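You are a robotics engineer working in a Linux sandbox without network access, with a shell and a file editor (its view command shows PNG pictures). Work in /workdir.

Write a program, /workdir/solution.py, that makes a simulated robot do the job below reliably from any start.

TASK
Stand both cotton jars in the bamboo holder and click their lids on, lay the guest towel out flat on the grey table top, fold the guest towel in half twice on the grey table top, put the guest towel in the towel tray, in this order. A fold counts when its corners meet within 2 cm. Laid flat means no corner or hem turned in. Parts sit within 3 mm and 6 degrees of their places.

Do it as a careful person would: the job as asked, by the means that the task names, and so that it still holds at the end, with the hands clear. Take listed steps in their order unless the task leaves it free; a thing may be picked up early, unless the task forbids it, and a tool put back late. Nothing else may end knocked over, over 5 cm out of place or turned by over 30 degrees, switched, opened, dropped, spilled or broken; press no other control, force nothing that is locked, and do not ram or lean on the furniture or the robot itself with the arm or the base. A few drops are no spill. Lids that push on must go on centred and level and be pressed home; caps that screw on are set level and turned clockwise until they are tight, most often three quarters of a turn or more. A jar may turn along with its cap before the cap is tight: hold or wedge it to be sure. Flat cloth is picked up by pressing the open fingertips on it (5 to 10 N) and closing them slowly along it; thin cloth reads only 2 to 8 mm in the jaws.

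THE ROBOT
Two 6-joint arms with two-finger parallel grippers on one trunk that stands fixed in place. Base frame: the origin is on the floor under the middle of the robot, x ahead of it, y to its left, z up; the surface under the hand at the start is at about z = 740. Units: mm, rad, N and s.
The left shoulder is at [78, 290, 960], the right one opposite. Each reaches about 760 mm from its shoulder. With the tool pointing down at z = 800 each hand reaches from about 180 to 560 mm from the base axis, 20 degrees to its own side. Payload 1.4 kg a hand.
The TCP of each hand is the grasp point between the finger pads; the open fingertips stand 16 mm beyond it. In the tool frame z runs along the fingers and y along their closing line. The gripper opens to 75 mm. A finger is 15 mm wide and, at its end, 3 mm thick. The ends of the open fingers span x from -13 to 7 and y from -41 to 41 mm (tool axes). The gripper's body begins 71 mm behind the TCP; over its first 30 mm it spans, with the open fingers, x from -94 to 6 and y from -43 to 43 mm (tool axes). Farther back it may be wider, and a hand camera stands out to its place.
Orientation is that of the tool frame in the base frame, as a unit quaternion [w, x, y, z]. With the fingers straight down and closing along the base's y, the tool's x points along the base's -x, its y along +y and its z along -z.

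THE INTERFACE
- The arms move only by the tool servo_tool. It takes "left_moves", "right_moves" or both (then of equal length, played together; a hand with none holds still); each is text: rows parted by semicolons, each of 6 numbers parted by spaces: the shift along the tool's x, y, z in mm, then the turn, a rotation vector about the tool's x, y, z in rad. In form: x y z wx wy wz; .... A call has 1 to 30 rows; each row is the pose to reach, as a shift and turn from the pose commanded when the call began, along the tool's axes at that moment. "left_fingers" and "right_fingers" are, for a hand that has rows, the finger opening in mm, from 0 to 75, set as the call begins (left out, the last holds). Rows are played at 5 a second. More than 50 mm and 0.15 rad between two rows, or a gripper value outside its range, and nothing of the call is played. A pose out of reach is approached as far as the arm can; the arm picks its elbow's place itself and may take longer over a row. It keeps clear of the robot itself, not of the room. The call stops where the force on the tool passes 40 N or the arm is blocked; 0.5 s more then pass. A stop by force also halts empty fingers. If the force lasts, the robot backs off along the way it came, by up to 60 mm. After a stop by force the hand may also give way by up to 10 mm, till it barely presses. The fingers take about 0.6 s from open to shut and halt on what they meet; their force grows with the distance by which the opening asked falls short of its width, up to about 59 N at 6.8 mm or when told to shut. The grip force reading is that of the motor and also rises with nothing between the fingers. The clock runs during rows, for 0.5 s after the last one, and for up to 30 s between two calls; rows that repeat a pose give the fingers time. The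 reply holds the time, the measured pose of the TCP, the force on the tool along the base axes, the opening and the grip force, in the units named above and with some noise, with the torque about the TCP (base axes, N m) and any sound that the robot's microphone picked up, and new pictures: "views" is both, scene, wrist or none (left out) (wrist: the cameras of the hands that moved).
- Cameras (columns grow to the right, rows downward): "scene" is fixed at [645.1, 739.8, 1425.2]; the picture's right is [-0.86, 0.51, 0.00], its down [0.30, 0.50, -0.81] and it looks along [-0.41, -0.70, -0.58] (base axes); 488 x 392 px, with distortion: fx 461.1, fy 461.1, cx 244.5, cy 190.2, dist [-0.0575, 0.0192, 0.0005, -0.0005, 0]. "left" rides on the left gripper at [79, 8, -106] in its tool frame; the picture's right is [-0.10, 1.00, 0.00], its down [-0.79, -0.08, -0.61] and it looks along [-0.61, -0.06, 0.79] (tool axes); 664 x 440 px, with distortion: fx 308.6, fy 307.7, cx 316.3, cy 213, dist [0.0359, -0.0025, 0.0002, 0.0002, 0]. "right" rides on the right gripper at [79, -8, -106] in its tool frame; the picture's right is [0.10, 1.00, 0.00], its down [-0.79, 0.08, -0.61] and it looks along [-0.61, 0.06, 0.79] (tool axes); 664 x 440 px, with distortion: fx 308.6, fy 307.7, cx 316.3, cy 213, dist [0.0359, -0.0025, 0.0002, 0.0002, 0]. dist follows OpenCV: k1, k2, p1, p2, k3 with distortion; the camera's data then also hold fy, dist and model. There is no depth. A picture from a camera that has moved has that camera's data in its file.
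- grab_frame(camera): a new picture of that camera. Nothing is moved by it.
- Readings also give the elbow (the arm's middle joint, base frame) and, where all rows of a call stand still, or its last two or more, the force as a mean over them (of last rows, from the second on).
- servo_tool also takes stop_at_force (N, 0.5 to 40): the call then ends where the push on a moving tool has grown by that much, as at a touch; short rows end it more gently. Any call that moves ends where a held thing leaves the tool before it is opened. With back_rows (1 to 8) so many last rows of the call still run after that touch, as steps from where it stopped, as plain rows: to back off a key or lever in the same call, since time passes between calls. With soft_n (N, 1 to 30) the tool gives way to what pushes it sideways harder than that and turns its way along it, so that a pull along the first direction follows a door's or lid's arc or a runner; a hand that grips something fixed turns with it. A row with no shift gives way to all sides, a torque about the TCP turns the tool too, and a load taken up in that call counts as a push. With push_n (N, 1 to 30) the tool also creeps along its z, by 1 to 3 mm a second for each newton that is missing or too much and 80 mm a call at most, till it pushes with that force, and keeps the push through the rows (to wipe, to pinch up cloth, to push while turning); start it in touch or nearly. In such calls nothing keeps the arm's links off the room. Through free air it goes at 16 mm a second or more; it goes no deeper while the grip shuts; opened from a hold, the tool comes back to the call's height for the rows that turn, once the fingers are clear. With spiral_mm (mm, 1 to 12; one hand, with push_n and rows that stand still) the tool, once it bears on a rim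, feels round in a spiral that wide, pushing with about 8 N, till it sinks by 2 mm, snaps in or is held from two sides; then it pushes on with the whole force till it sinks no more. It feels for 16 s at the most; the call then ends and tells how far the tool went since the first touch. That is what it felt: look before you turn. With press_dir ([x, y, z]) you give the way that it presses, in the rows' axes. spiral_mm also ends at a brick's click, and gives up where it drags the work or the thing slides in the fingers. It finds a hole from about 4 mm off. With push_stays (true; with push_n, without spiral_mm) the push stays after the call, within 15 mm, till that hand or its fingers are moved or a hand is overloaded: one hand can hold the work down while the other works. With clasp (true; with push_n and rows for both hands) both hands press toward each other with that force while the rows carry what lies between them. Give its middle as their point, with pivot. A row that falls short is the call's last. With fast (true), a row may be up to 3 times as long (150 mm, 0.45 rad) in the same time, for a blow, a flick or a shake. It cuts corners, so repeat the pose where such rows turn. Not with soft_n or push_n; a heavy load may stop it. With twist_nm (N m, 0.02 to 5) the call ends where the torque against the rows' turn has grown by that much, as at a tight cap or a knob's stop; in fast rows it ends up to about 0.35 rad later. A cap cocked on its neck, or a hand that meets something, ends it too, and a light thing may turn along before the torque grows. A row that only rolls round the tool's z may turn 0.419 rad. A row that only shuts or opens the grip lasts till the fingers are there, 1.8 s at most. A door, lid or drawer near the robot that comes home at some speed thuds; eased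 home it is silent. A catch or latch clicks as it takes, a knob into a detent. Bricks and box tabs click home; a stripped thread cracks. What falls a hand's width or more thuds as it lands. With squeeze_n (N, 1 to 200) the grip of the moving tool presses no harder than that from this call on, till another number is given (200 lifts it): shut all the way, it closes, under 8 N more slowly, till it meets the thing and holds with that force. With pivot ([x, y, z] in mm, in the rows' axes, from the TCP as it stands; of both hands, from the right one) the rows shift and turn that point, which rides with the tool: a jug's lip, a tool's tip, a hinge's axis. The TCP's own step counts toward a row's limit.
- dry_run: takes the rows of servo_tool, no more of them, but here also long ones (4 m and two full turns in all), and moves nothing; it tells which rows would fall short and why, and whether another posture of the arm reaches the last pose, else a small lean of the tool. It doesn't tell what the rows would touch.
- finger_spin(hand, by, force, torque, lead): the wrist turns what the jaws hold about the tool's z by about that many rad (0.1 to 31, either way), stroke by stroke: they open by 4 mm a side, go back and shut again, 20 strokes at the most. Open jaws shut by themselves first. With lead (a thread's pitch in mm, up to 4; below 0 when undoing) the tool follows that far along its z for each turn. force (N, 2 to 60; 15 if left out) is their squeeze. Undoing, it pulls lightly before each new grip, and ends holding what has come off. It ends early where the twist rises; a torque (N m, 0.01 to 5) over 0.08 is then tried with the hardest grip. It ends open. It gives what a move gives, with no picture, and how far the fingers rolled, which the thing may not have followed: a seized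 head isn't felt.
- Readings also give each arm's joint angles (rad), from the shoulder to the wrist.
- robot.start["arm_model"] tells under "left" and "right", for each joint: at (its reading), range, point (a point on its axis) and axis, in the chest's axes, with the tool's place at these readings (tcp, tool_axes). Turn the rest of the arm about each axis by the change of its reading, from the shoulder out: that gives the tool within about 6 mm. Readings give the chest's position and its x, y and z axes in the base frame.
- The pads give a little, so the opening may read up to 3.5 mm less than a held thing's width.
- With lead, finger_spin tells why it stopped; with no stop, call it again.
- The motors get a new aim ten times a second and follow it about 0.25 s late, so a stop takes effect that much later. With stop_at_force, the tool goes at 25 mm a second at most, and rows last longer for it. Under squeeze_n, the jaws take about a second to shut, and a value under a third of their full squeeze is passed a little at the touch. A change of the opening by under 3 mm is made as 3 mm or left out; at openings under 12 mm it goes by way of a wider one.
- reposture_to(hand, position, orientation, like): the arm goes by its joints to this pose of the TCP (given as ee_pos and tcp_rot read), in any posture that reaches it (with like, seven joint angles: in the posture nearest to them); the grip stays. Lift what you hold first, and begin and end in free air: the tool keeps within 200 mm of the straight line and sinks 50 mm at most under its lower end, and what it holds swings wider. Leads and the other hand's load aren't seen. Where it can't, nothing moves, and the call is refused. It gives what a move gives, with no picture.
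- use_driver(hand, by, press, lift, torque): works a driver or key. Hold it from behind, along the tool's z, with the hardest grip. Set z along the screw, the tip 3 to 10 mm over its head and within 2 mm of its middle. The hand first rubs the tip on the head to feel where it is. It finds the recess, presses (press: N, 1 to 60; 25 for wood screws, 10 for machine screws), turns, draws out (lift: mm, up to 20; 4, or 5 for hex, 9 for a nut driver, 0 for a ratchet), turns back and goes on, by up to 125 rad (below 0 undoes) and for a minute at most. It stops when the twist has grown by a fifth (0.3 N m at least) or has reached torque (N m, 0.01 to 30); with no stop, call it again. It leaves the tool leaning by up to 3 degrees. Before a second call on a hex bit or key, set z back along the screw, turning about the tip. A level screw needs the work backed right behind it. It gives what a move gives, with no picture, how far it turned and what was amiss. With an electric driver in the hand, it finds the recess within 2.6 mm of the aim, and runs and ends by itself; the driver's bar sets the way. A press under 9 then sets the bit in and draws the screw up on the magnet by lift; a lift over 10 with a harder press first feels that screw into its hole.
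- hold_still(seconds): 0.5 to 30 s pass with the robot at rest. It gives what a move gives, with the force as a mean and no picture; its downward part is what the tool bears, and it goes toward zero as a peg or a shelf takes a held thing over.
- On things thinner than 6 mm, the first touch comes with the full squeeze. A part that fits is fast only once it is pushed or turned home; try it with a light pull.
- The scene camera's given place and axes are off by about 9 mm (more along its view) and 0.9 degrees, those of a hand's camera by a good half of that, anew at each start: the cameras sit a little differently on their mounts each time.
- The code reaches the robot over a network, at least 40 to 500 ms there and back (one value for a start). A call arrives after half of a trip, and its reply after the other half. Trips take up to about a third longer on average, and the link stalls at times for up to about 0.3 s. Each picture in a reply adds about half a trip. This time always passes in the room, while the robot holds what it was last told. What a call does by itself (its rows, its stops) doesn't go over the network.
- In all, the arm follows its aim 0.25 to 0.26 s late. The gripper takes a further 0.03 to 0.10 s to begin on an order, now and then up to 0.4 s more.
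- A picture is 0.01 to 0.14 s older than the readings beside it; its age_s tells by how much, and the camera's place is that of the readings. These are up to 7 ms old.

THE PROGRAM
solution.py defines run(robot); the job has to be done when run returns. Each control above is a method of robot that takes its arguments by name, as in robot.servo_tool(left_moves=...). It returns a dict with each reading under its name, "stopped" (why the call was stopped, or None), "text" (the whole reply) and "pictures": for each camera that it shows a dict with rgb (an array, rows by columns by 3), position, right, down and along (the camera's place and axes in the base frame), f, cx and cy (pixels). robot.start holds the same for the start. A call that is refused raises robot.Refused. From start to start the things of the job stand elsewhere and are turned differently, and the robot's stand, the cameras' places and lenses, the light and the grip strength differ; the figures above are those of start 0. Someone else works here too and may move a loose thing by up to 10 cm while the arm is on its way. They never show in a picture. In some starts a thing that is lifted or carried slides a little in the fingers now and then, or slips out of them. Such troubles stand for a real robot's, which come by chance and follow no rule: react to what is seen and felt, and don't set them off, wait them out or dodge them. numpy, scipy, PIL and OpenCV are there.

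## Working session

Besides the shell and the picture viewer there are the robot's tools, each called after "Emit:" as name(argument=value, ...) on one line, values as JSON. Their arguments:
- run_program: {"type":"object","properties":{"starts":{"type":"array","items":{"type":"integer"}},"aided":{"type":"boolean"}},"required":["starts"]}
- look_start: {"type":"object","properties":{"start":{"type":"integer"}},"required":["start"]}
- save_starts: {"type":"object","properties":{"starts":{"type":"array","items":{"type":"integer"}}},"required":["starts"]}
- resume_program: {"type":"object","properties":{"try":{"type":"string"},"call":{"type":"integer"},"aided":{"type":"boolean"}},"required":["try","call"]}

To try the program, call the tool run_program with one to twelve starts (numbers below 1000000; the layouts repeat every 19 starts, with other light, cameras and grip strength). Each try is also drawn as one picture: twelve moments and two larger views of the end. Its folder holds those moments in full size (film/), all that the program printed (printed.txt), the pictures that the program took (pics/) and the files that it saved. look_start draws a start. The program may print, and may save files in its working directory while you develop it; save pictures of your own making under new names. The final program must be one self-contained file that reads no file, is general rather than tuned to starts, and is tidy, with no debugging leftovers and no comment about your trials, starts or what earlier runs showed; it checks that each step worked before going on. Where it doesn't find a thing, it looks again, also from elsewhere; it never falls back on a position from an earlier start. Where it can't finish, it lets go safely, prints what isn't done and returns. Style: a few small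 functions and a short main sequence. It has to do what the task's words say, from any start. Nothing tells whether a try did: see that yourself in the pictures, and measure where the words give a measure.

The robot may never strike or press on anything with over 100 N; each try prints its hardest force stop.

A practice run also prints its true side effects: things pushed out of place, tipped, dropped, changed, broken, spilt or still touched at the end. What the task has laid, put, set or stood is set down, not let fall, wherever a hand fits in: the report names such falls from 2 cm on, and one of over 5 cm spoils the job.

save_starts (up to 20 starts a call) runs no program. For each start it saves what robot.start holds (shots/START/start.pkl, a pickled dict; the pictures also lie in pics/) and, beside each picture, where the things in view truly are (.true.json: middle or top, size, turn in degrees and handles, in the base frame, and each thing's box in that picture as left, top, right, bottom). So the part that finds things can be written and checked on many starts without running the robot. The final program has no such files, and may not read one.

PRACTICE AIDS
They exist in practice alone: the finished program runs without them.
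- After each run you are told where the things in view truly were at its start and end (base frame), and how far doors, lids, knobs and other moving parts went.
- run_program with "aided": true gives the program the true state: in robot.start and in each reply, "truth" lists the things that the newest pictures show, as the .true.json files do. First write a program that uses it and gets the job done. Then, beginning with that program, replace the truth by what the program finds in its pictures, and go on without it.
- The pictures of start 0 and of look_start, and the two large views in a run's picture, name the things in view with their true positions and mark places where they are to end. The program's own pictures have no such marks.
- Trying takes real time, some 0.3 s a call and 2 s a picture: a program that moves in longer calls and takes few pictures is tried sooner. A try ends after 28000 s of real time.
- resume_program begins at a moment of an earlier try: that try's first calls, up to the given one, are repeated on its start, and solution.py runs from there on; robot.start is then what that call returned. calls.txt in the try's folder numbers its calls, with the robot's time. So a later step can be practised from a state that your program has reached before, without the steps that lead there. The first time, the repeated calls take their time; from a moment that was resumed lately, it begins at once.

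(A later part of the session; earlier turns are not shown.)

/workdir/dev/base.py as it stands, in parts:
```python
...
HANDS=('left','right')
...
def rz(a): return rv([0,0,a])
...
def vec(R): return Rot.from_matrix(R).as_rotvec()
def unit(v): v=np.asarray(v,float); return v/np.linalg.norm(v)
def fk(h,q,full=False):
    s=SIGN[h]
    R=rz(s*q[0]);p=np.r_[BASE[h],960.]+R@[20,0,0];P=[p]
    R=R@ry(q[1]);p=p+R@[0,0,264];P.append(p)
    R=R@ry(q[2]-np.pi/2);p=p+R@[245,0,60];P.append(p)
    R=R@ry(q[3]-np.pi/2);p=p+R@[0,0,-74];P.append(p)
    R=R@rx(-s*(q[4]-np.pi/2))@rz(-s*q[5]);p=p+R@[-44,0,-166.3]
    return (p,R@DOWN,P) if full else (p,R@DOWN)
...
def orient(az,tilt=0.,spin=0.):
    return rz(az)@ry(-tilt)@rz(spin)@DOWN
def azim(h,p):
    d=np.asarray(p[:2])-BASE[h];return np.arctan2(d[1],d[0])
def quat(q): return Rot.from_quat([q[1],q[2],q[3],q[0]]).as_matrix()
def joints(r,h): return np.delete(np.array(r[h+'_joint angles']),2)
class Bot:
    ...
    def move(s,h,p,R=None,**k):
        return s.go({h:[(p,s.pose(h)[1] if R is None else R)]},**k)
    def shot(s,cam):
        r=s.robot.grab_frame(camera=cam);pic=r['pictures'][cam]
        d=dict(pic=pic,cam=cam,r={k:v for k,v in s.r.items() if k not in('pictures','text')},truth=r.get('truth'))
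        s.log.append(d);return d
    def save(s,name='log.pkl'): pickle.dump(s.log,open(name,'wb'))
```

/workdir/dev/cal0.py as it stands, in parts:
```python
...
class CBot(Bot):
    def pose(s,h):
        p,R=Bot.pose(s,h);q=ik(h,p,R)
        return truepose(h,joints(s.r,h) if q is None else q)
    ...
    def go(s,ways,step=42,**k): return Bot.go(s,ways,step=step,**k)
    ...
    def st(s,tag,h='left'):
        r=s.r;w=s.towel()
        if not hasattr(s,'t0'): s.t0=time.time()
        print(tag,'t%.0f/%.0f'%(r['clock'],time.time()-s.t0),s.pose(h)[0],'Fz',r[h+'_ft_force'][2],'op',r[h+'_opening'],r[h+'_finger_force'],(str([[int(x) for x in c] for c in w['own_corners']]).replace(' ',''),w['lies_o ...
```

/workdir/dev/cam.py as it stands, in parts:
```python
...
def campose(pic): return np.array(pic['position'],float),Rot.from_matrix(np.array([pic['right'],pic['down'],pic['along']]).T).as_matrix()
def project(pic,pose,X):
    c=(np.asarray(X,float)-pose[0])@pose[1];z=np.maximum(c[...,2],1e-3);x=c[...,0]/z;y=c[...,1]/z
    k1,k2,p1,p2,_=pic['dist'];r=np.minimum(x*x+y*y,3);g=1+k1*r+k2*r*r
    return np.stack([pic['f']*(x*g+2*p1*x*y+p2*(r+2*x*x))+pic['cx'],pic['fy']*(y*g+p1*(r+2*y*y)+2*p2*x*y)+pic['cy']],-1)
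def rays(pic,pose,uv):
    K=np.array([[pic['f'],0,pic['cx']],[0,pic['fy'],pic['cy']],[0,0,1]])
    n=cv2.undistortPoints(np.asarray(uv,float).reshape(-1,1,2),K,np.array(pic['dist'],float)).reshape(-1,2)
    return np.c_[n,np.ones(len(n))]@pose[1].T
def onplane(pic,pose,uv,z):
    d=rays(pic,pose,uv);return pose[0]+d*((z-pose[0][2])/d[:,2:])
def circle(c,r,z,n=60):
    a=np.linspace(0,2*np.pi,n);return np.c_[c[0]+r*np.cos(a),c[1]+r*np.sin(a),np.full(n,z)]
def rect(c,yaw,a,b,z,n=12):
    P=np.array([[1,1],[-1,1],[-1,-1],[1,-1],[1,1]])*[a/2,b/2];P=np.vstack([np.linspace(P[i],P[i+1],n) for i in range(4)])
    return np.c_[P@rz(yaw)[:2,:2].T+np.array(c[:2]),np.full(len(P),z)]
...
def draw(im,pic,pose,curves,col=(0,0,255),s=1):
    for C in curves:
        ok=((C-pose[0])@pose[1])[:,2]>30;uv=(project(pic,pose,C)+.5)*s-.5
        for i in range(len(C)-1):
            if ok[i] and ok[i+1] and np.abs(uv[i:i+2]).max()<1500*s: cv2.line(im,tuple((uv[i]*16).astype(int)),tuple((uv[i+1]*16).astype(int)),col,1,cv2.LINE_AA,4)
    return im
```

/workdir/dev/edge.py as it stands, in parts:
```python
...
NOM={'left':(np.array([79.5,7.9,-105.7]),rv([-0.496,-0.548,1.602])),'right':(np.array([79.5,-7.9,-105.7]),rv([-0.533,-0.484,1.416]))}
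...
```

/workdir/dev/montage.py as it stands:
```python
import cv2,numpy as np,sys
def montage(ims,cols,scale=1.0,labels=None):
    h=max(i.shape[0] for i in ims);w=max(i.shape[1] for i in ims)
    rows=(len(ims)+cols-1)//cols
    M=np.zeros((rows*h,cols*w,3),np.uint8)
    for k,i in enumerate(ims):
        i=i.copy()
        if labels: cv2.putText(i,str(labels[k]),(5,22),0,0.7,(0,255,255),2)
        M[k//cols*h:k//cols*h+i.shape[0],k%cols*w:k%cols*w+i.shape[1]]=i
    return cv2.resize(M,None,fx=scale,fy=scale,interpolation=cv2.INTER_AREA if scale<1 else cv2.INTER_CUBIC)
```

Emit:
run_program(starts=[0,19,38], aided=true)

```text
start 0: the program ran to its end; ended at 23 s after 14 calls; force stops 0; side effects: gt towel is still touched; picture: runs/007_start0/film.png
truly, at the start (base frame, mm): bamboo holder middle [527.0, 192.0, 750.0], turned -112.0 degrees; cotton bud jar middle [230.0, 400.0, 775.0], turned 92.0 degrees; cotton pad jar middle [349.0, 171.0, 775.0], turned 56.0 degrees; bamboo lid middle [243.0, 314.0, 754.0], turned -116.0 degrees; bamboo lid middle [349.0, 297.0, 754.0], turned -87.0 degrees; guest towel middle [405.0, -76.0, 758.0], its own corners [[349.0, -105.0, 743.0], [450.0, -182.0, 743.0], [497.0, 75.0, 743.0], [314.0, -78.0, 775.0]], 33% lying open; grey table top top [538.0, -100.0, 740.0], turned -90.0 degrees; tray top [388.0, -475.0, 746.0], turned -90.0 degrees; towel tray middle [388.0, -475.0, 752.0], turned -90.0 degrees
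truly, at the end (base frame, mm): bamboo holder middle [527.0, 192.0, 750.0], turned -112.0 degrees; cotton bud jar middle [230.0, 400.0, 775.0], turned 92.0 degrees; cotton pad jar middle [349.0, 171.0, 775.0], turned 56.0 degrees; bamboo lid middle [243.0, 314.0, 754.0], turned -116.0 degrees; bamboo lid middle [349.0, 297.0, 754.0], turned -87.0 degrees; guest towel middle [435.0, -60.0, 971.0], its own corners [[435.0, -71.0, 743.0], [405.0, -89.0, 835.0], [461.0, -50.0, 1188.0], [391.0, -9.0, 942.0]], 11% lying open; grey table top top [538.0, -100.0, 740.0], turned -90.0 degrees; towel tray middle [388.0, -475.0, 752.0], turned -90.0 degrees
  stopped 7.6 stopped in row 5 (left hand): the force on the tool changed by as much as was asked; the commanded pose now lies on the row's line, as far along as the tool got
press t9/0 [474.8  34.6 758.8] Fz 8.8 op 60.0 0.0 ('[[349,-105,743],[450,-182,743],[503,76,743],[316,-75,772]]', 0.34)
shut t13/10 [476.4  33.8 758.8] Fz 9.0 op 4.0 37.6 ('[[349,-105,743],[450,-182,743],[490,46,742],[317,-71,773]]', 0.36)
lift t15/16 [476.   33.2 798.2] Fz -2.2 op 4.0 36.7 ('[[349,-105,743],[450,-182,743],[494,39,763],[308,-55,779]]', 0.36)
high t20/29 [ 427.3  -39.2 1196.8] Fz 2.6 op 3.9 35.9 ('[[435,-71,743],[401,-87,836],[461,-50,1188],[389,-15,942]]', 0.11)
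look t23/36 [ 427.2  -39.2 1196.8] Fz 2.9 op 3.9 36.3 ('[[435,-71,743],[410,-90,835],[461,-50,1188],[390,-10,942]]', 0.11)

start 19: the program ran to its end; ended at 25 s after 14 calls; force stops 0; side effects: gt towel is still touched; picture: runs/007_start19/film.png
truly, at the start (base frame, mm): bamboo holder middle [527.0, 192.0, 750.0], turned -112.0 degrees; cotton bud jar middle [230.0, 400.0, 775.0], turned 92.0 degrees; cotton pad jar middle [349.0, 171.0, 775.0], turned 56.0 degrees; bamboo lid middle [243.0, 314.0, 754.0], turned -116.0 degrees; bamboo lid middle [349.0, 297.0, 754.0], turned -87.0 degrees; guest towel middle [405.0, -76.0, 758.0], its own corners [[349.0, -105.0, 743.0], [450.0, -182.0, 743.0], [497.0, 75.0, 743.0], [314.0, -78.0, 775.0]], 33% lying open; grey table top top [538.0, -100.0, 740.0], turned -90.0 degrees; tray top [388.0, -475.0, 746.0], turned -90.0 degrees; towel tray middle [388.0, -475.0, 752.0], turned -90.0 degrees
truly, at the end (base frame, mm): bamboo holder middle [527.0, 192.0, 750.0], turned -112.0 degrees; cotton bud jar middle [230.0, 400.0, 775.0], turned 92.0 degrees; cotton pad jar middle [349.0, 171.0, 775.0], turned 56.0 degrees; bamboo lid middle [243.0, 314.0, 754.0], turned -116.0 degrees; bamboo lid middle [349.0, 297.0, 754.0], turned -87.0 degrees; guest towel middle [417.0, -37.0, 961.0], its own corners [[328.0, -16.0, 743.0], [395.0, -101.0, 829.0], [440.0, -54.0, 1235.0], [397.0, -138.0, 960.0]], 12% lying open; grey table top top [538.0, -100.0, 740.0], turned -90.0 degrees; tray top [388.0, -475.0, 746.0], turned -90.0 degrees; towel tray middle [388.0, -475.0, 752.0], turned -90.0 degrees
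  stopped 8.2 stopped in row 4 (left hand): the force on the tool changed by as much as was asked; the commanded pose now lies on the row's line, as far along as the tool got
press t10/0 [477.1  44.  757.9] Fz 8.6 op 69.9 0.1 ('[[349,-105,743],[450,-182,743],[497,77,743],[314,-78,775]]', 0.33)
shut t14/11 [470.1  45.  757.5] Fz 8.9 op 4.8 37.8 ('[[349,-105,743],[450,-182,743],[492,81,756],[315,-74,772]]', 0.31)
lift t16/17 [474.4  43.4 798.1] Fz -0.8 op 4.7 37.1 ('[[349,-105,743],[450,-182,743],[495,80,795],[309,-59,778]]', 0.33)
high t22/34 [ 428.6  -39.5 1199.6] Fz -2.3 op 4.5 36.1 ('[[329,-15,743],[408,-103,828],[440,-54,1235],[423,-140,958]]', 0.12)
look t24/41 [ 428.5  -39.5 1199.7] Fz -2.1 op 4.5 36.5 ('[[328,-16,743],[402,-101,828],[440,-54,1235],[406,-139,959]]', 0.12)

start 38: the program ran to its end; ended at 21 s after 10 calls; force stops 0; side effects: none; picture: runs/007_start38/film.png
truly, at the start (base frame, mm): bamboo holder middle [527.0, 192.0, 750.0], turned -112.0 degrees; cotton bud jar middle [230.0, 400.0, 775.0], turned 92.0 degrees; cotton pad jar middle [349.0, 171.0, 775.0], turned 56.0 degrees; bamboo lid middle [243.0, 314.0, 754.0], turned -116.0 degrees; bamboo lid middle [349.0, 297.0, 754.0], turned -87.0 degrees; guest towel middle [405.0, -76.0, 758.0], its own corners [[349.0, -105.0, 743.0], [450.0, -182.0, 743.0], [497.0, 75.0, 743.0], [314.0, -78.0, 775.0]], 33% lying open; grey table top top [538.0, -100.0, 740.0], turned -90.0 degrees; tray top [388.0, -475.0, 746.0], turned -90.0 degrees; towel tray middle [388.0, -475.0, 752.0], turned -90.0 degrees
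truly, at the end (base frame, mm): bamboo holder middle [527.0, 192.0, 750.0], turned -112.0 degrees; cotton bud jar middle [230.0, 400.0, 775.0], turned 92.0 degrees; cotton pad jar middle [349.0, 171.0, 775.0], turned 56.0 degrees; bamboo lid middle [243.0, 314.0, 754.0], turned -116.0 degrees; bamboo lid middle [349.0, 297.0, 754.0], turned -87.0 degrees; guest towel middle [405.0, -75.0, 757.0], its own corners [[349.0, -105.0, 743.0], [450.0, -182.0, 743.0], [504.0, 73.0, 743.0], [316.0, -74.0, 772.0]], 35% lying open; grey table top top [538.0, -100.0, 740.0], turned -90.0 degrees; tray top [388.0, -475.0, 746.0], turned -90.0 degrees; towel tray middle [388.0, -475.0, 752.0], turned -90.0 degrees
  stopped 9.4 stopped in row 5 (left hand): the force on the tool changed by as much as was asked; the commanded pose now lies on the row's line, as far along as the tool got
press t11/0 [479.7  41.5 758.4] Fz 12.1 op 45.0 0.0 ('[[349,-105,743],[450,-182,743],[497,75,741],[314,-77,775]]', 0.33)
shut t18/16 [481.3  38.6 758.2] Fz 13.3 op 0.0 6.2 ('[[349,-105,743],[450,-182,743],[490,51,742],[316,-74,772]]', 0.34)
lift t20/23 [481.2  38.1 796.3] Fz -1.8 op 0.0 0.1 ('[[349,-105,743],[450,-182,743],[504,73,743],[316,-74,772]]', 0.35)
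```

```bash
cd /workdir; cat > dev/showlog.py <<'E'
import sys,pickle;sys.path.insert(0,'/workdir/dev')
from montage import *
ims=[];lab=[]
cols=int(sys.argv[1]);sc=float(sys.argv[2])
for a in sys.argv[3:]:
    run,idx=a.split('=');L=pickle.load(open(f'/workdir/runs/{run}/log.pkl','rb'))
    for i in (eval('['+idx+']') if idx else range(len(L))):
        if i<len(L): ims.append(L[i]['pic']['rgb'][...,::-1]);lab.append(run.split('start')[-1]+':%d'%i)
cv2.imwrite('/workdir/tmp/v.png',montage(ims,cols,sc,lab))
E
python3 dev/showlog.py 4 0.72 007_start0=0,1,2,4 007_start19=0,1,2,4 007_start38=0,1,2 007_start19=3
```

```text
(no output)
```

View /workdir/tmp/v.png

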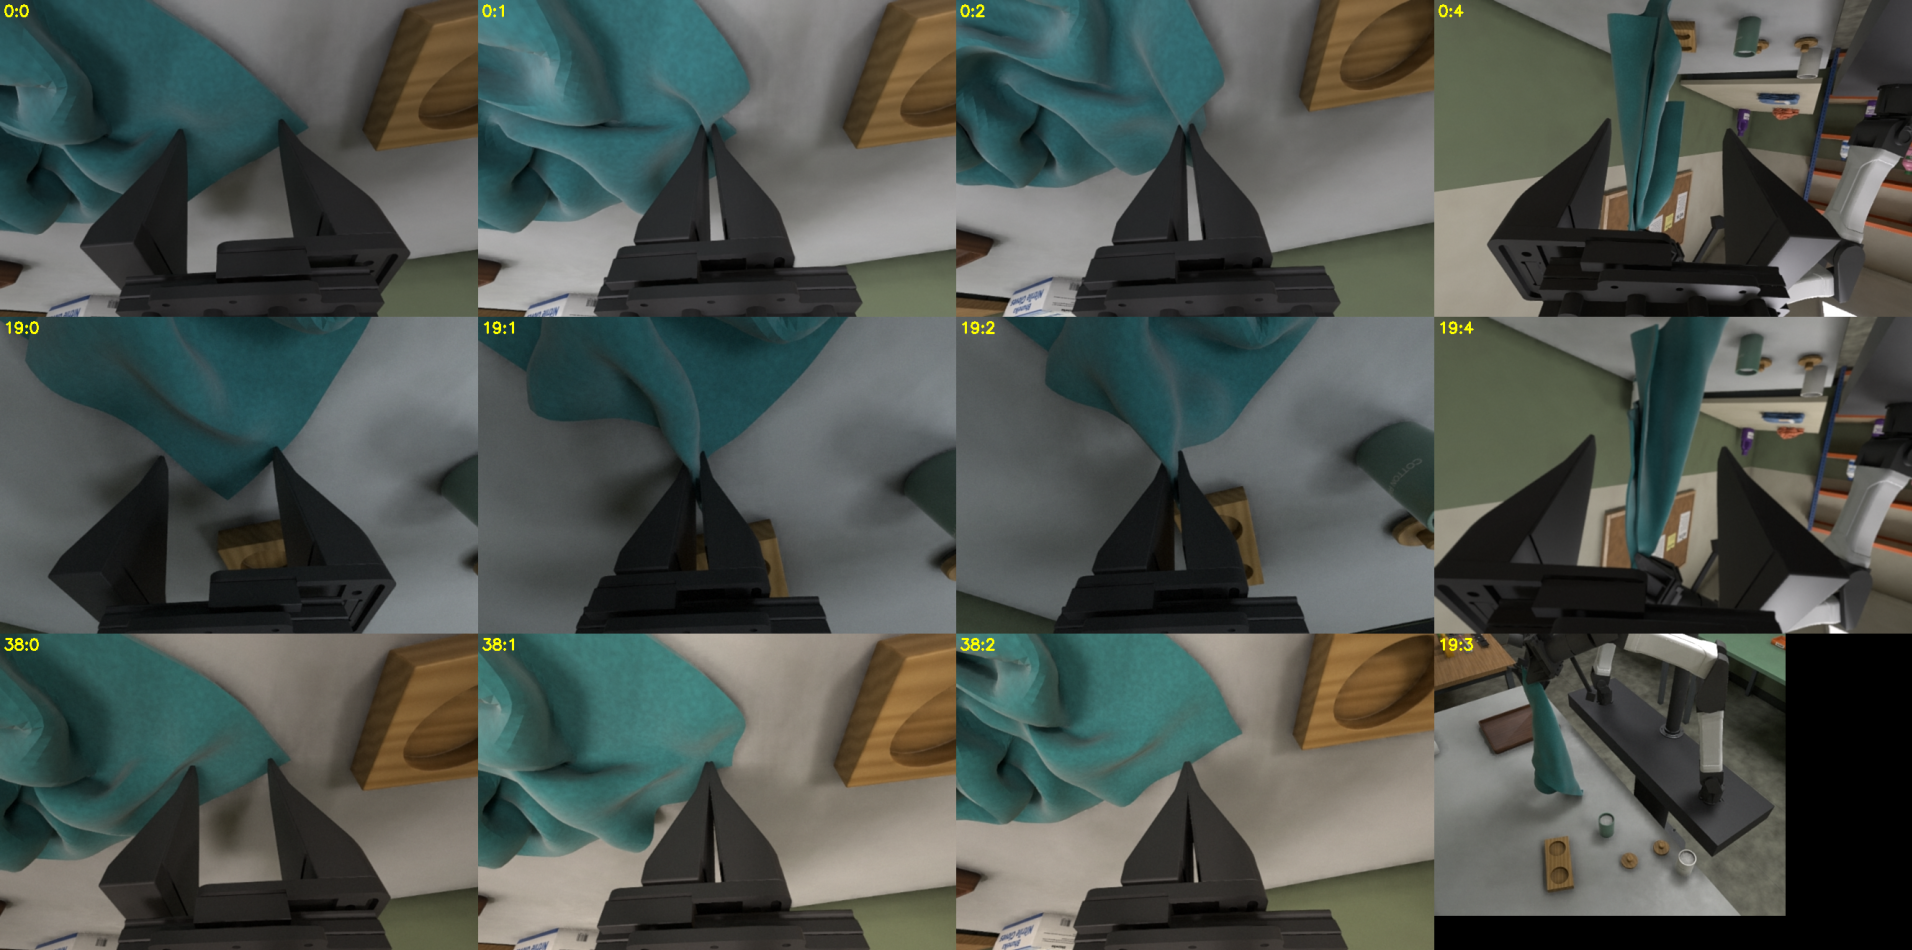

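```bash
cd /workdir; python3 - <<'E'
import sys;sys.path.insert(0,'dev')
from edge import *
np.set_printoptions(precision=2)
for s in (0,19,38):
  L=pickle.load(open(f'runs/006_start{s}/log.pkl','rb'))
  for h in HANDS:
    A=[]
    for d in L:
        if d['cam']!=h: continue
        r=d['r'];p,R=np.array(r[h+'_ee_pos']),quat(r[h+'_tcp_rot']);c=campose(d['pic']);p2,R2=fk(h,joints(r,h))
        A.append(np.r_[R.T@(c[0]-p),vec(NOM[h][1].T@R.T@c[1])*1000,R2.T@(c[0]-p2),vec(NOM[h][1].T@R2.T@c[1])*1000,R.T@(p2-p)])
    A=np.array(A);print(s,h,A.mean(0),A.std(0),sep='\n')
E
grep -n "" runs/006_start0/calls.txt | head -5; python3 -c "
import json;print(open('runs/002_start0/printed.txt').read().split('clock: ')[4][:600])"
```

```text
0
left
[  79.71    7.94 -105.01   -0.95   -0.63    0.63   79.72    7.9  -104.97   -0.73   -0.39    0.54   -0.04    0.01   -0.06]
[0.37 0.35 0.16 0.73 0.73 0.83 0.4  0.32 0.17 0.88 1.   0.84 0.29 0.26 0.18]
0
right
[  80.27   -7.72 -106.65   -0.8    -0.38    0.55   80.24   -7.76 -106.69   -1.09   -0.62    0.38    0.06    0.06    0.06]
[0.61 0.95 0.31 0.77 1.16 0.95 0.68 0.92 0.24 0.85 0.86 1.27 0.26 0.3  0.19]
19
left
[  79.98    8.37 -104.97   -1.67   -0.04    0.83   80.04    8.33 -105.03   -1.27    0.29    0.83   -0.09   -0.      0.03]
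[0.49 0.16 0.22 0.69 0.78 0.99 0.48 0.2  0.24 1.02 0.98 1.02 0.35 0.24 0.24]
19
right
[  79.83   -8.61 -106.74   -1.18    0.22    0.6    79.84   -8.53 -106.76   -1.08    0.33    0.73   -0.03   -0.09    0.01]
[0.74 1.02 0.35 1.01 1.33 1.47 0.82 0.97 0.41 1.11 1.28 1.44 0.32 0.18 0.25]
38
left
[  79.97    8.22 -105.37   -1.39    0.3     0.75   79.98    8.24 -105.34   -1.52    0.26    0.86    0.01   -0.01   -0.01]
[0.37 0.2  0.17 0.95 1.01 0.94 0.38 0.18 0.17 0.78 0.85 1.1  0.29 0.21 0.18]
38
right
[  79.71   -8.46 -106.63   -1.1     0.4     0.65   79.71   -8.41 -106.63   -1.      0.28    0.58   -0.01   -0.03   -0.01]
[0.59 0.75 0.36 1.   1.21 1.46 0.68 0.75 0.37 1.01 1.01 1.39 0.25 0.21 0.24]
1:1 2.0 s servo_tool
2:2 4.4 s servo_tool
3:3 5.7 s hold_still
4:4 5.8 s grab_frame
5:5 8.2 s servo_toolTraceback (most recent call last):
  File "<string>", line 2, in <module>
    import json;print(open('runs/002_start0/printed.txt').read().split('clock: ')[4][:600])
                      ~~~~~~~~~~~~~~~~~~~~~~~~~~~~~~~~~~~~~~~~~~~~~~~~~~~~~~~~~~~^^^
IndexError: list index out of range
```

```bash
cd /workdir; grep -n "dict_keys" runs/002_start0/printed.txt | cut -c1-400; grep -n -B22 -A1 "dict_keys(\['stopped', 'text'," runs/002_start0/printed.txt | tail -28 | cut -c1-200; grep -E "^[0-9.]+ \[" runs/002_start0/printed.txt | head -12
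```

```text
22:dict_keys(['stopped', 'text', 'clock', 'left_ee_pos', 'left_tcp_rot', 'left_ft_force', 'left_moment', 'left_opening', 'left_finger_force', 'left_joint angles', 'left_elbow', 'right_ee_pos', 'right_tcp_rot', 'right_ft_force', 'right_moment', 'right_opening', 'right_finger_force', 'right_joint angles', 'right_elbow', "left joints allow a turn about the tool's z of", 'chest position', 'chest axes'
69:dict_keys(['left'])
73:dict_keys(['stopped', 'text', 'taken', 'truth', 'pictures'])
21-chest axes: [[1.0, 0.0, 0.0], [0.0, 1.0, 0.0], [0.0, 0.0, 1.0]]
22:dict_keys(['stopped', 'text', 'clock', 'left_ee_pos', 'left_tcp_rot', 'left_ft_force', 'left_moment', 'left_opening', 'left_finger_force', 'left_joint angles', 'left_elbow', 'right_ee_pos', 'right_
23-0.9088156223297119
--
51-left_mean force: [-1.23, 0.55, 0.85]
52-left_moment: [0.01, 0.01, 0.02]
53-left_opening: 0.0
54-left_finger_force: 42.0
55-left_joint angles: [0.494, 0.211, 0.0, 1.803, 1.126, 1.566, 0.492]
56-left_elbow: [126.0, 263.9, 1218.1]
57-right_ee_pos: [315.9, -103.7, 967.3]
58-right_tcp_rot: [-0.003, -0.002, 1.0, 0.002]
59-right_ft_force: [0.0, 1.1, -0.3]
60-right_mean force: [0.02, -0.04, -0.03]
61-right_moment: [-0.04, 0.01, -0.01]
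62-right_opening: 75.0
63-right_finger_force: 0.1
64-right_joint angles: [0.576, 0.339, 0.0, 1.48, 1.328, 1.564, 0.572]
65-right_elbow: [150.0, -241.1, 1209.0]
66-left joints allow a turn about the tool's z of: [2.618, -1.571]
67-chest position: [-0.0, 0.0, 960.1]
68-chest axes: [[1.0, 0.0, 0.0], [0.0, 1.0, 0.0], [0.0, 0.0, 1.0]]
69-dict_keys(['left'])
70-3.9652791023254395
71-[{'name': 'bamboo holder', 'centre': [527.0, 192.0, 750.0], 'size': [160.0, 73.0, 20.0], 'yaw': -112.0, 'tilt': 0, 'foot_top_z': [740.0, 760.0]}, {'name': 'cotton bud jar', 'centre': [230.0, 400.0,
72-taken
73:dict_keys(['stopped', 'text', 'taken', 'truth', 'pictures'])
74-4.705738544464111
5.5 [299.9, 146.7, 926.9] [-0.002, 0.001, 1.0, -0.003] [-1.8, 0.3, -0.5] [0.492, 0.211, 0.0, 1.803, 1.126, 1.566, 0.49]
6.4 [299.7, 147.6, 926.6] [-0.002, 0.0, 1.0, -0.003] [2.0, -2.0, 0.3] [0.49, 0.211, 0.0, 1.805, 1.126, 1.566, 0.49]
7.3 [299.2, 148.3, 926.2] [-0.003, 0.0, 1.0, -0.002] [3.3, -1.7, 0.1] [0.489, 0.209, 0.0, 1.808, 1.126, 1.566, 0.489]
8.2 [299.7, 149.7, 926.6] [-0.002, 0.0, 1.0, -0.002] [0.0, -1.5, 0.0] [0.485, 0.208, 0.0, 1.81, 1.126, 1.566, 0.485]
9.1 [299.2, 150.8, 926.1] [-0.003, 0.0, 1.0, -0.002] [-1.6, 0.0, -1.3] [0.482, 0.206, 0.0, 1.813, 1.126, 1.566, 0.482]
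10.0 [299.6, 152.4, 926.3] [-0.003, 0.0, 1.0, -0.002] [2.0, -1.2, -0.3] [0.476, 0.206, 0.0, 1.813, 1.126, 1.566, 0.478]
10.9 [299.8, 153.0, 926.6] [-0.003, 0.0, 1.0, -0.002] [1.9, -1.7, -1.7] [0.475, 0.204, 0.0, 1.813, 1.126, 1.566, 0.475]
11.8 [300.2, 153.6, 926.4] [-0.003, 0.0, 1.0, -0.002] [1.8, -1.5, -1.2] [0.473, 0.204, 0.0, 1.815, 1.126, 1.566, 0.473]
12.7 [300.1, 154.6, 926.7] [-0.002, 0.0, 1.0, -0.002] [3.4, -2.5, -0.1] [0.471, 0.201, 0.0, 1.817, 1.126, 1.566, 0.471]
13.6 [299.6, 155.6, 926.4] [-0.003, -0.001, 1.0, -0.002] [3.6, -2.1, 1.6] [0.468, 0.199, 0.0, 1.82, 1.126, 1.566, 0.469]
14.5 [299.6, 155.6, 926.4] [-0.003, -0.001, 1.0, -0.002] [3.4, -2.7, 0.5] [0.468, 0.199, 0.0, 1.82, 1.126, 1.566, 0.469]
15.4 [299.7, 154.3, 927.2] [-0.002, 0.001, 1.0, -0.002] [-1.4, 0.7, -1.8] [0.471, 0.201, 0.0, 1.817, 1.126, 1.566, 0.469]
```

```bash
cd /workdir; python3 - <<'E'
import sys;sys.path.insert(0,'dev')
from edge import *
from montage import *
P=lambda s:pickle.load(open(f'shots/{s}/start.pkl','rb'))['pictures']['scene']
p=P(0);print(onplane(p,campose(p),[[389,291],[482,243]],919))
p=P(7);print(onplane(p,campose(p),[[1549-1464,680-392],[1661-1464,665-392]],919))
p=P(13);print(onplane(p,campose(p),[[567-488,190],[659-488,202]],919))
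ims=[]
for s in (0,5,12,13,18,16):
    d=pickle.load(open(f'shots/{s}/start.pkl','rb'));p=d['pictures']['scene'];im=cv2.resize(p['rgb'][...,::-1],None,fx=3,fy=3,interpolation=cv2.INTER_CUBIC)
    C=[rect([10,0],0,240,800,z) for z in (919,865)]
    for h in HANDS:
        t,R=np.array(d[h+'_ee_pos']),quat(d[h+'_tcp_rot']);c=t+R@[79,8 if h=='left' else -8,-106]
        C+=[circle(c,20,c[2]),np.array([c,t])]
    im=draw(im,p,campose(p),C,s=3);u=project(p,campose(p),c if s not in (0,12) else np.array(d['left_ee_pos'])+[-60,0,100])*3
    x,y=int(np.clip(u[0]-320,0,820)),int(np.clip(u[1]-220,0,730));ims.append(im[y:y+440,x:x+640])
cv2.imwrite('tmp/v.png',montage(ims,3))
E
```

```text
[[234.5 454.4 919. ]
 [ 26.7 457.9 919. ]]
[[ -56.7 -517.2  919. ]
 [ 162.8 -509.6  919. ]]
[[  -1.  -466.7  919. ]
 [ 215.3 -445.4  919. ]]
```

View /workdir/tmp/v.png

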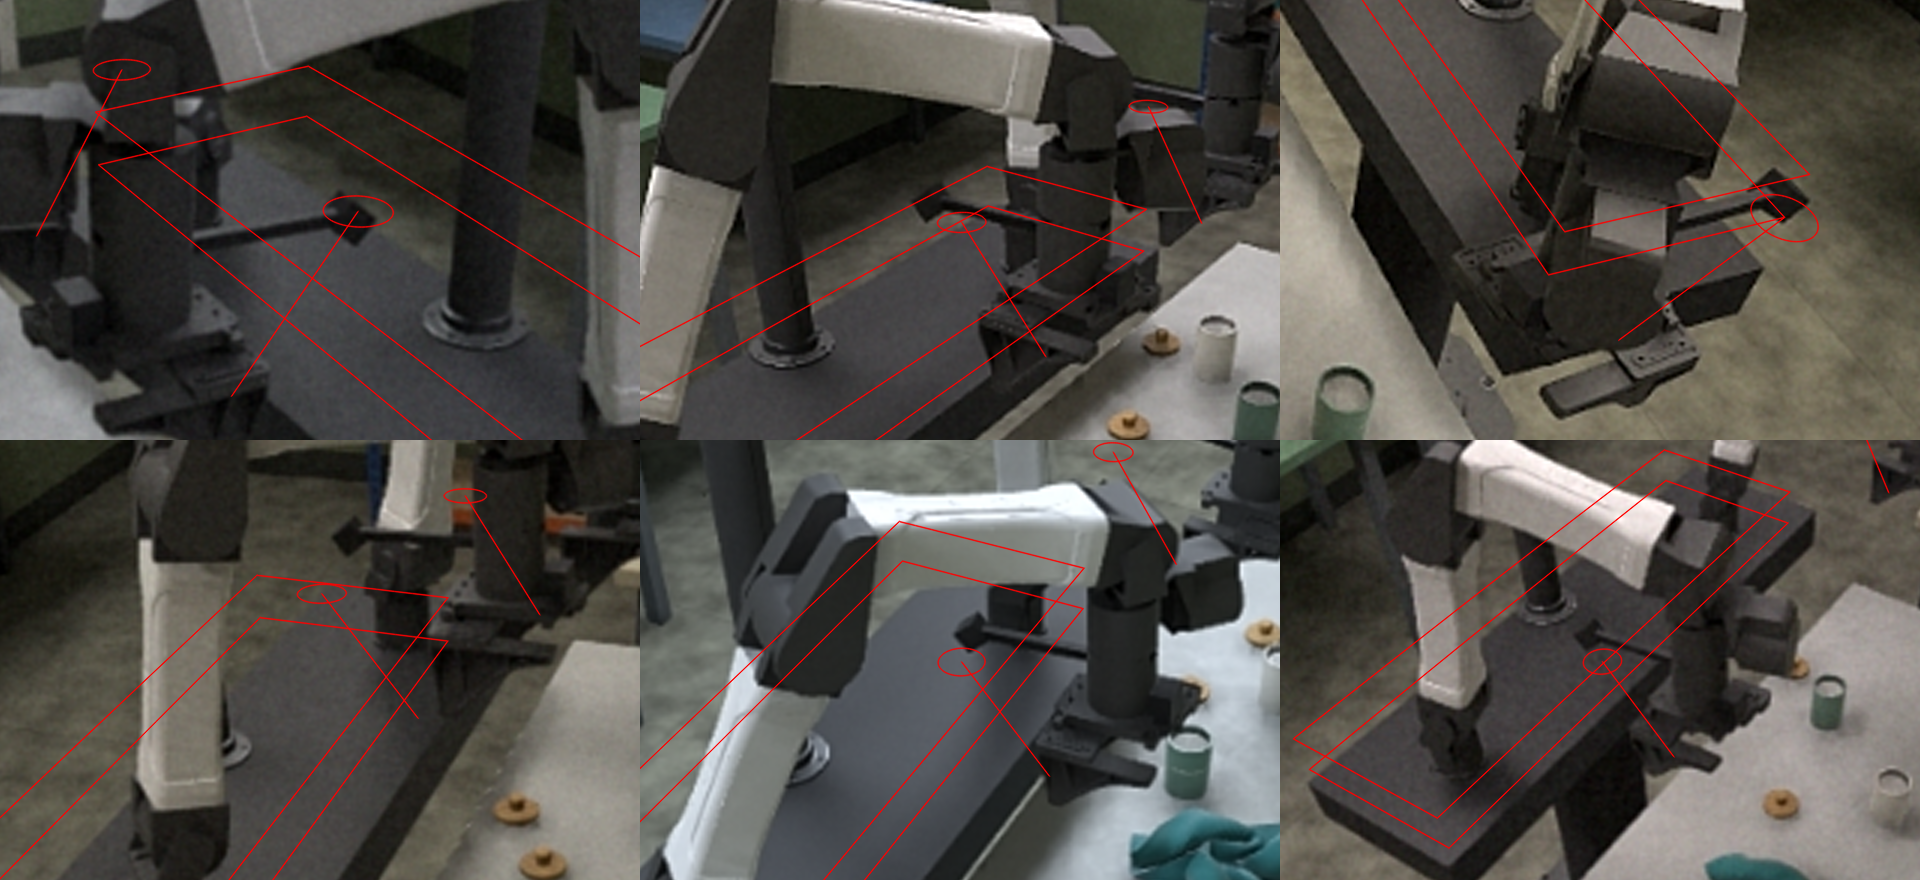

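```bash
cd /workdir; python3 - <<'E'
import sys;sys.path.insert(0,'dev')
from edge import *
P=lambda s:pickle.load(open(f'shots/{s}/start.pkl','rb'))['pictures']['scene']
def tri(obs):
    A=np.zeros((3,3));b=np.zeros(3)
    for s,uv in obs:
        p=P(s);c=campose(p);d=unit(rays(p,c,[uv])[0]);M=np.eye(3)-np.outer(d,d);A+=M;b+=M@c[0]
    return np.linalg.solve(A,b)
print(tri([(7,(197,273)),(13,(171,202)),(2,(161,207)),(18,(135,270))]))
print(tri([(7,(85,288)),(13,(79,190)),(2,(100,177)),(18,(52,242))]))
E
cat > dev/x5.py <<'E'
def run(robot):
    b=CBot(robot);h='left'
    print(open('/workdir/dev/montage.py').read()[:20])
    b.move('right',[330,-380,960],orient(0.3,0.5))
    b.move(h,[330,130,900],orient(0))
    def dry(p,R):
        p0,R0=Bot.pose(b,h)
        t=robot.dry_run(left_moves=' '.join('%.4f'%x for x in np.r_[R0.T@(p-p0),vec(R0.T@R)]))['text']
        return t
    for z,tilt,yaw in ((760,0,0),(800,0,0),(850,0,0),(760,0,-1.5),(760,0.5,0),(830,.5,0)):
        for x in range(380,130,-15):
            t=dry(np.array([x,130,z]),orient(yaw,tilt))
            if 'short' in t and 'row 1' in t: print(z,tilt,yaw,x,t[30:150]);break
    H=np.array([527,192,0])+rz(np.radians(-112))[:,0]*39
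    R=orient(azim(h,H),0.3)
    b.go({h:[(H+[0,0,850],R),(H+[0,0,790],R)]},fingers=0,hold=2)
    b.move(h,b.pose(h)[0]-R[:,2]*16*[1,1,0]-[0,0,22],step=5,stop_at_force=6);b.st('in');b.shot(h)
    b.move(h,b.pose(h)[0]+[-50,0,0],step=8,stop_at_force=25);b.st('pull');b.shot(h)
    b.move(h,b.pose(h)[0]+[5,0,60])
    b.save()
E
cat dev/base.py dev/cal0.py dev/x5.py > solution.py
```

```text
[ 174.1 -420.9  857.4]
[ -69.3 -427.3  847.2]
```

Emit:
run_program(starts=[0], aided=true)

```text
start 0: the program ran to its end; ended at 27 s after 89 calls; force stops 0; side effects: none; picture: runs/008_start0/film.png
truly, at the start (base frame, mm): bamboo holder middle [527.0, 192.0, 750.0], turned -112.0 degrees; cotton bud jar middle [230.0, 400.0, 775.0], turned 92.0 degrees; cotton pad jar middle [349.0, 171.0, 775.0], turned 56.0 degrees; bamboo lid middle [243.0, 314.0, 754.0], turned -116.0 degrees; bamboo lid middle [349.0, 297.0, 754.0], turned -87.0 degrees; guest towel middle [405.0, -76.0, 758.0], its own corners [[349.0, -105.0, 743.0], [450.0, -182.0, 743.0], [497.0, 75.0, 743.0], [314.0, -78.0, 775.0]], 33% lying open; grey table top top [538.0, -100.0, 740.0], turned -90.0 degrees; tray top [388.0, -475.0, 746.0], turned -90.0 degrees; towel tray middle [388.0, -475.0, 752.0], turned -90.0 degrees
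truly, at the end (base frame, mm): bamboo holder middle [502.0, 189.0, 750.0], turned -120.0 degrees; cotton bud jar middle [230.0, 400.0, 775.0], turned 92.0 degrees; cotton pad jar middle [349.0, 171.0, 775.0], turned 56.0 degrees; bamboo lid middle [243.0, 314.0, 754.0], turned -116.0 degrees; bamboo lid middle [349.0, 297.0, 754.0], turned -87.0 degrees; guest towel middle [405.0, -76.0, 758.0], its own corners [[349.0, -105.0, 743.0], [450.0, -182.0, 743.0], [497.0, 75.0, 743.0], [314.0, -78.0, 775.0]], 33% lying open; grey table top top [538.0, -100.0, 740.0], turned -90.0 degrees; tray top [388.0, -475.0, 746.0], turned -90.0 degrees; towel tray middle [388.0, -475.0, 752.0], turned -90.0 degrees; pack of toilet rolls middle [788.0, 420.0, 840.0], turned -95.0 degrees
import cv2,numpy as 
760 0 0 155 w 1 (row 1: the arm would meet the robot's body; short by 20.0 mm and 0.0 rad; no clear posture reaches the last pose fr
800 0 0 155 w 1 (row 1: the arm would meet the robot's body; short by 18.0 mm and 0.0 rad; no clear posture reaches the last pose fr
850 0 0 155 w 1 (row 1: the arm would meet the robot's body; short by 16.0 mm and 0.0 rad; no clear posture reaches the last pose fr
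760 0 -1.5 215 w 1 (row 1: the arm would meet the robot's body; short by 15.0 mm and 0.122 rad; no clear posture reaches the last pose 
760 0.5 0 305 w 1 (row 1: the arm would meet the robot's body; short by 15.0 mm and 0.052 rad; no clear posture reaches the last pose 
830 0.5 0 170 w 1 (row 1: the arm would meet the robot's body; short by 14.0 mm and 0.035 rad; no clear posture reaches the last pose 
in t23/0 [509.9 159.2 768.9] Fz 2.3 op 0.0 42.4 ('[[349,-105,743],[450,-182,743],[497,75,743],[314,-78,775]]', 0.33)
pull t26/3 [462.1 157.6 766. ] Fz -1.8 op 0.0 42.7 ('[[349,-105,743],[450,-182,743],[497,75,743],[314,-78,775]]', 0.33)
```

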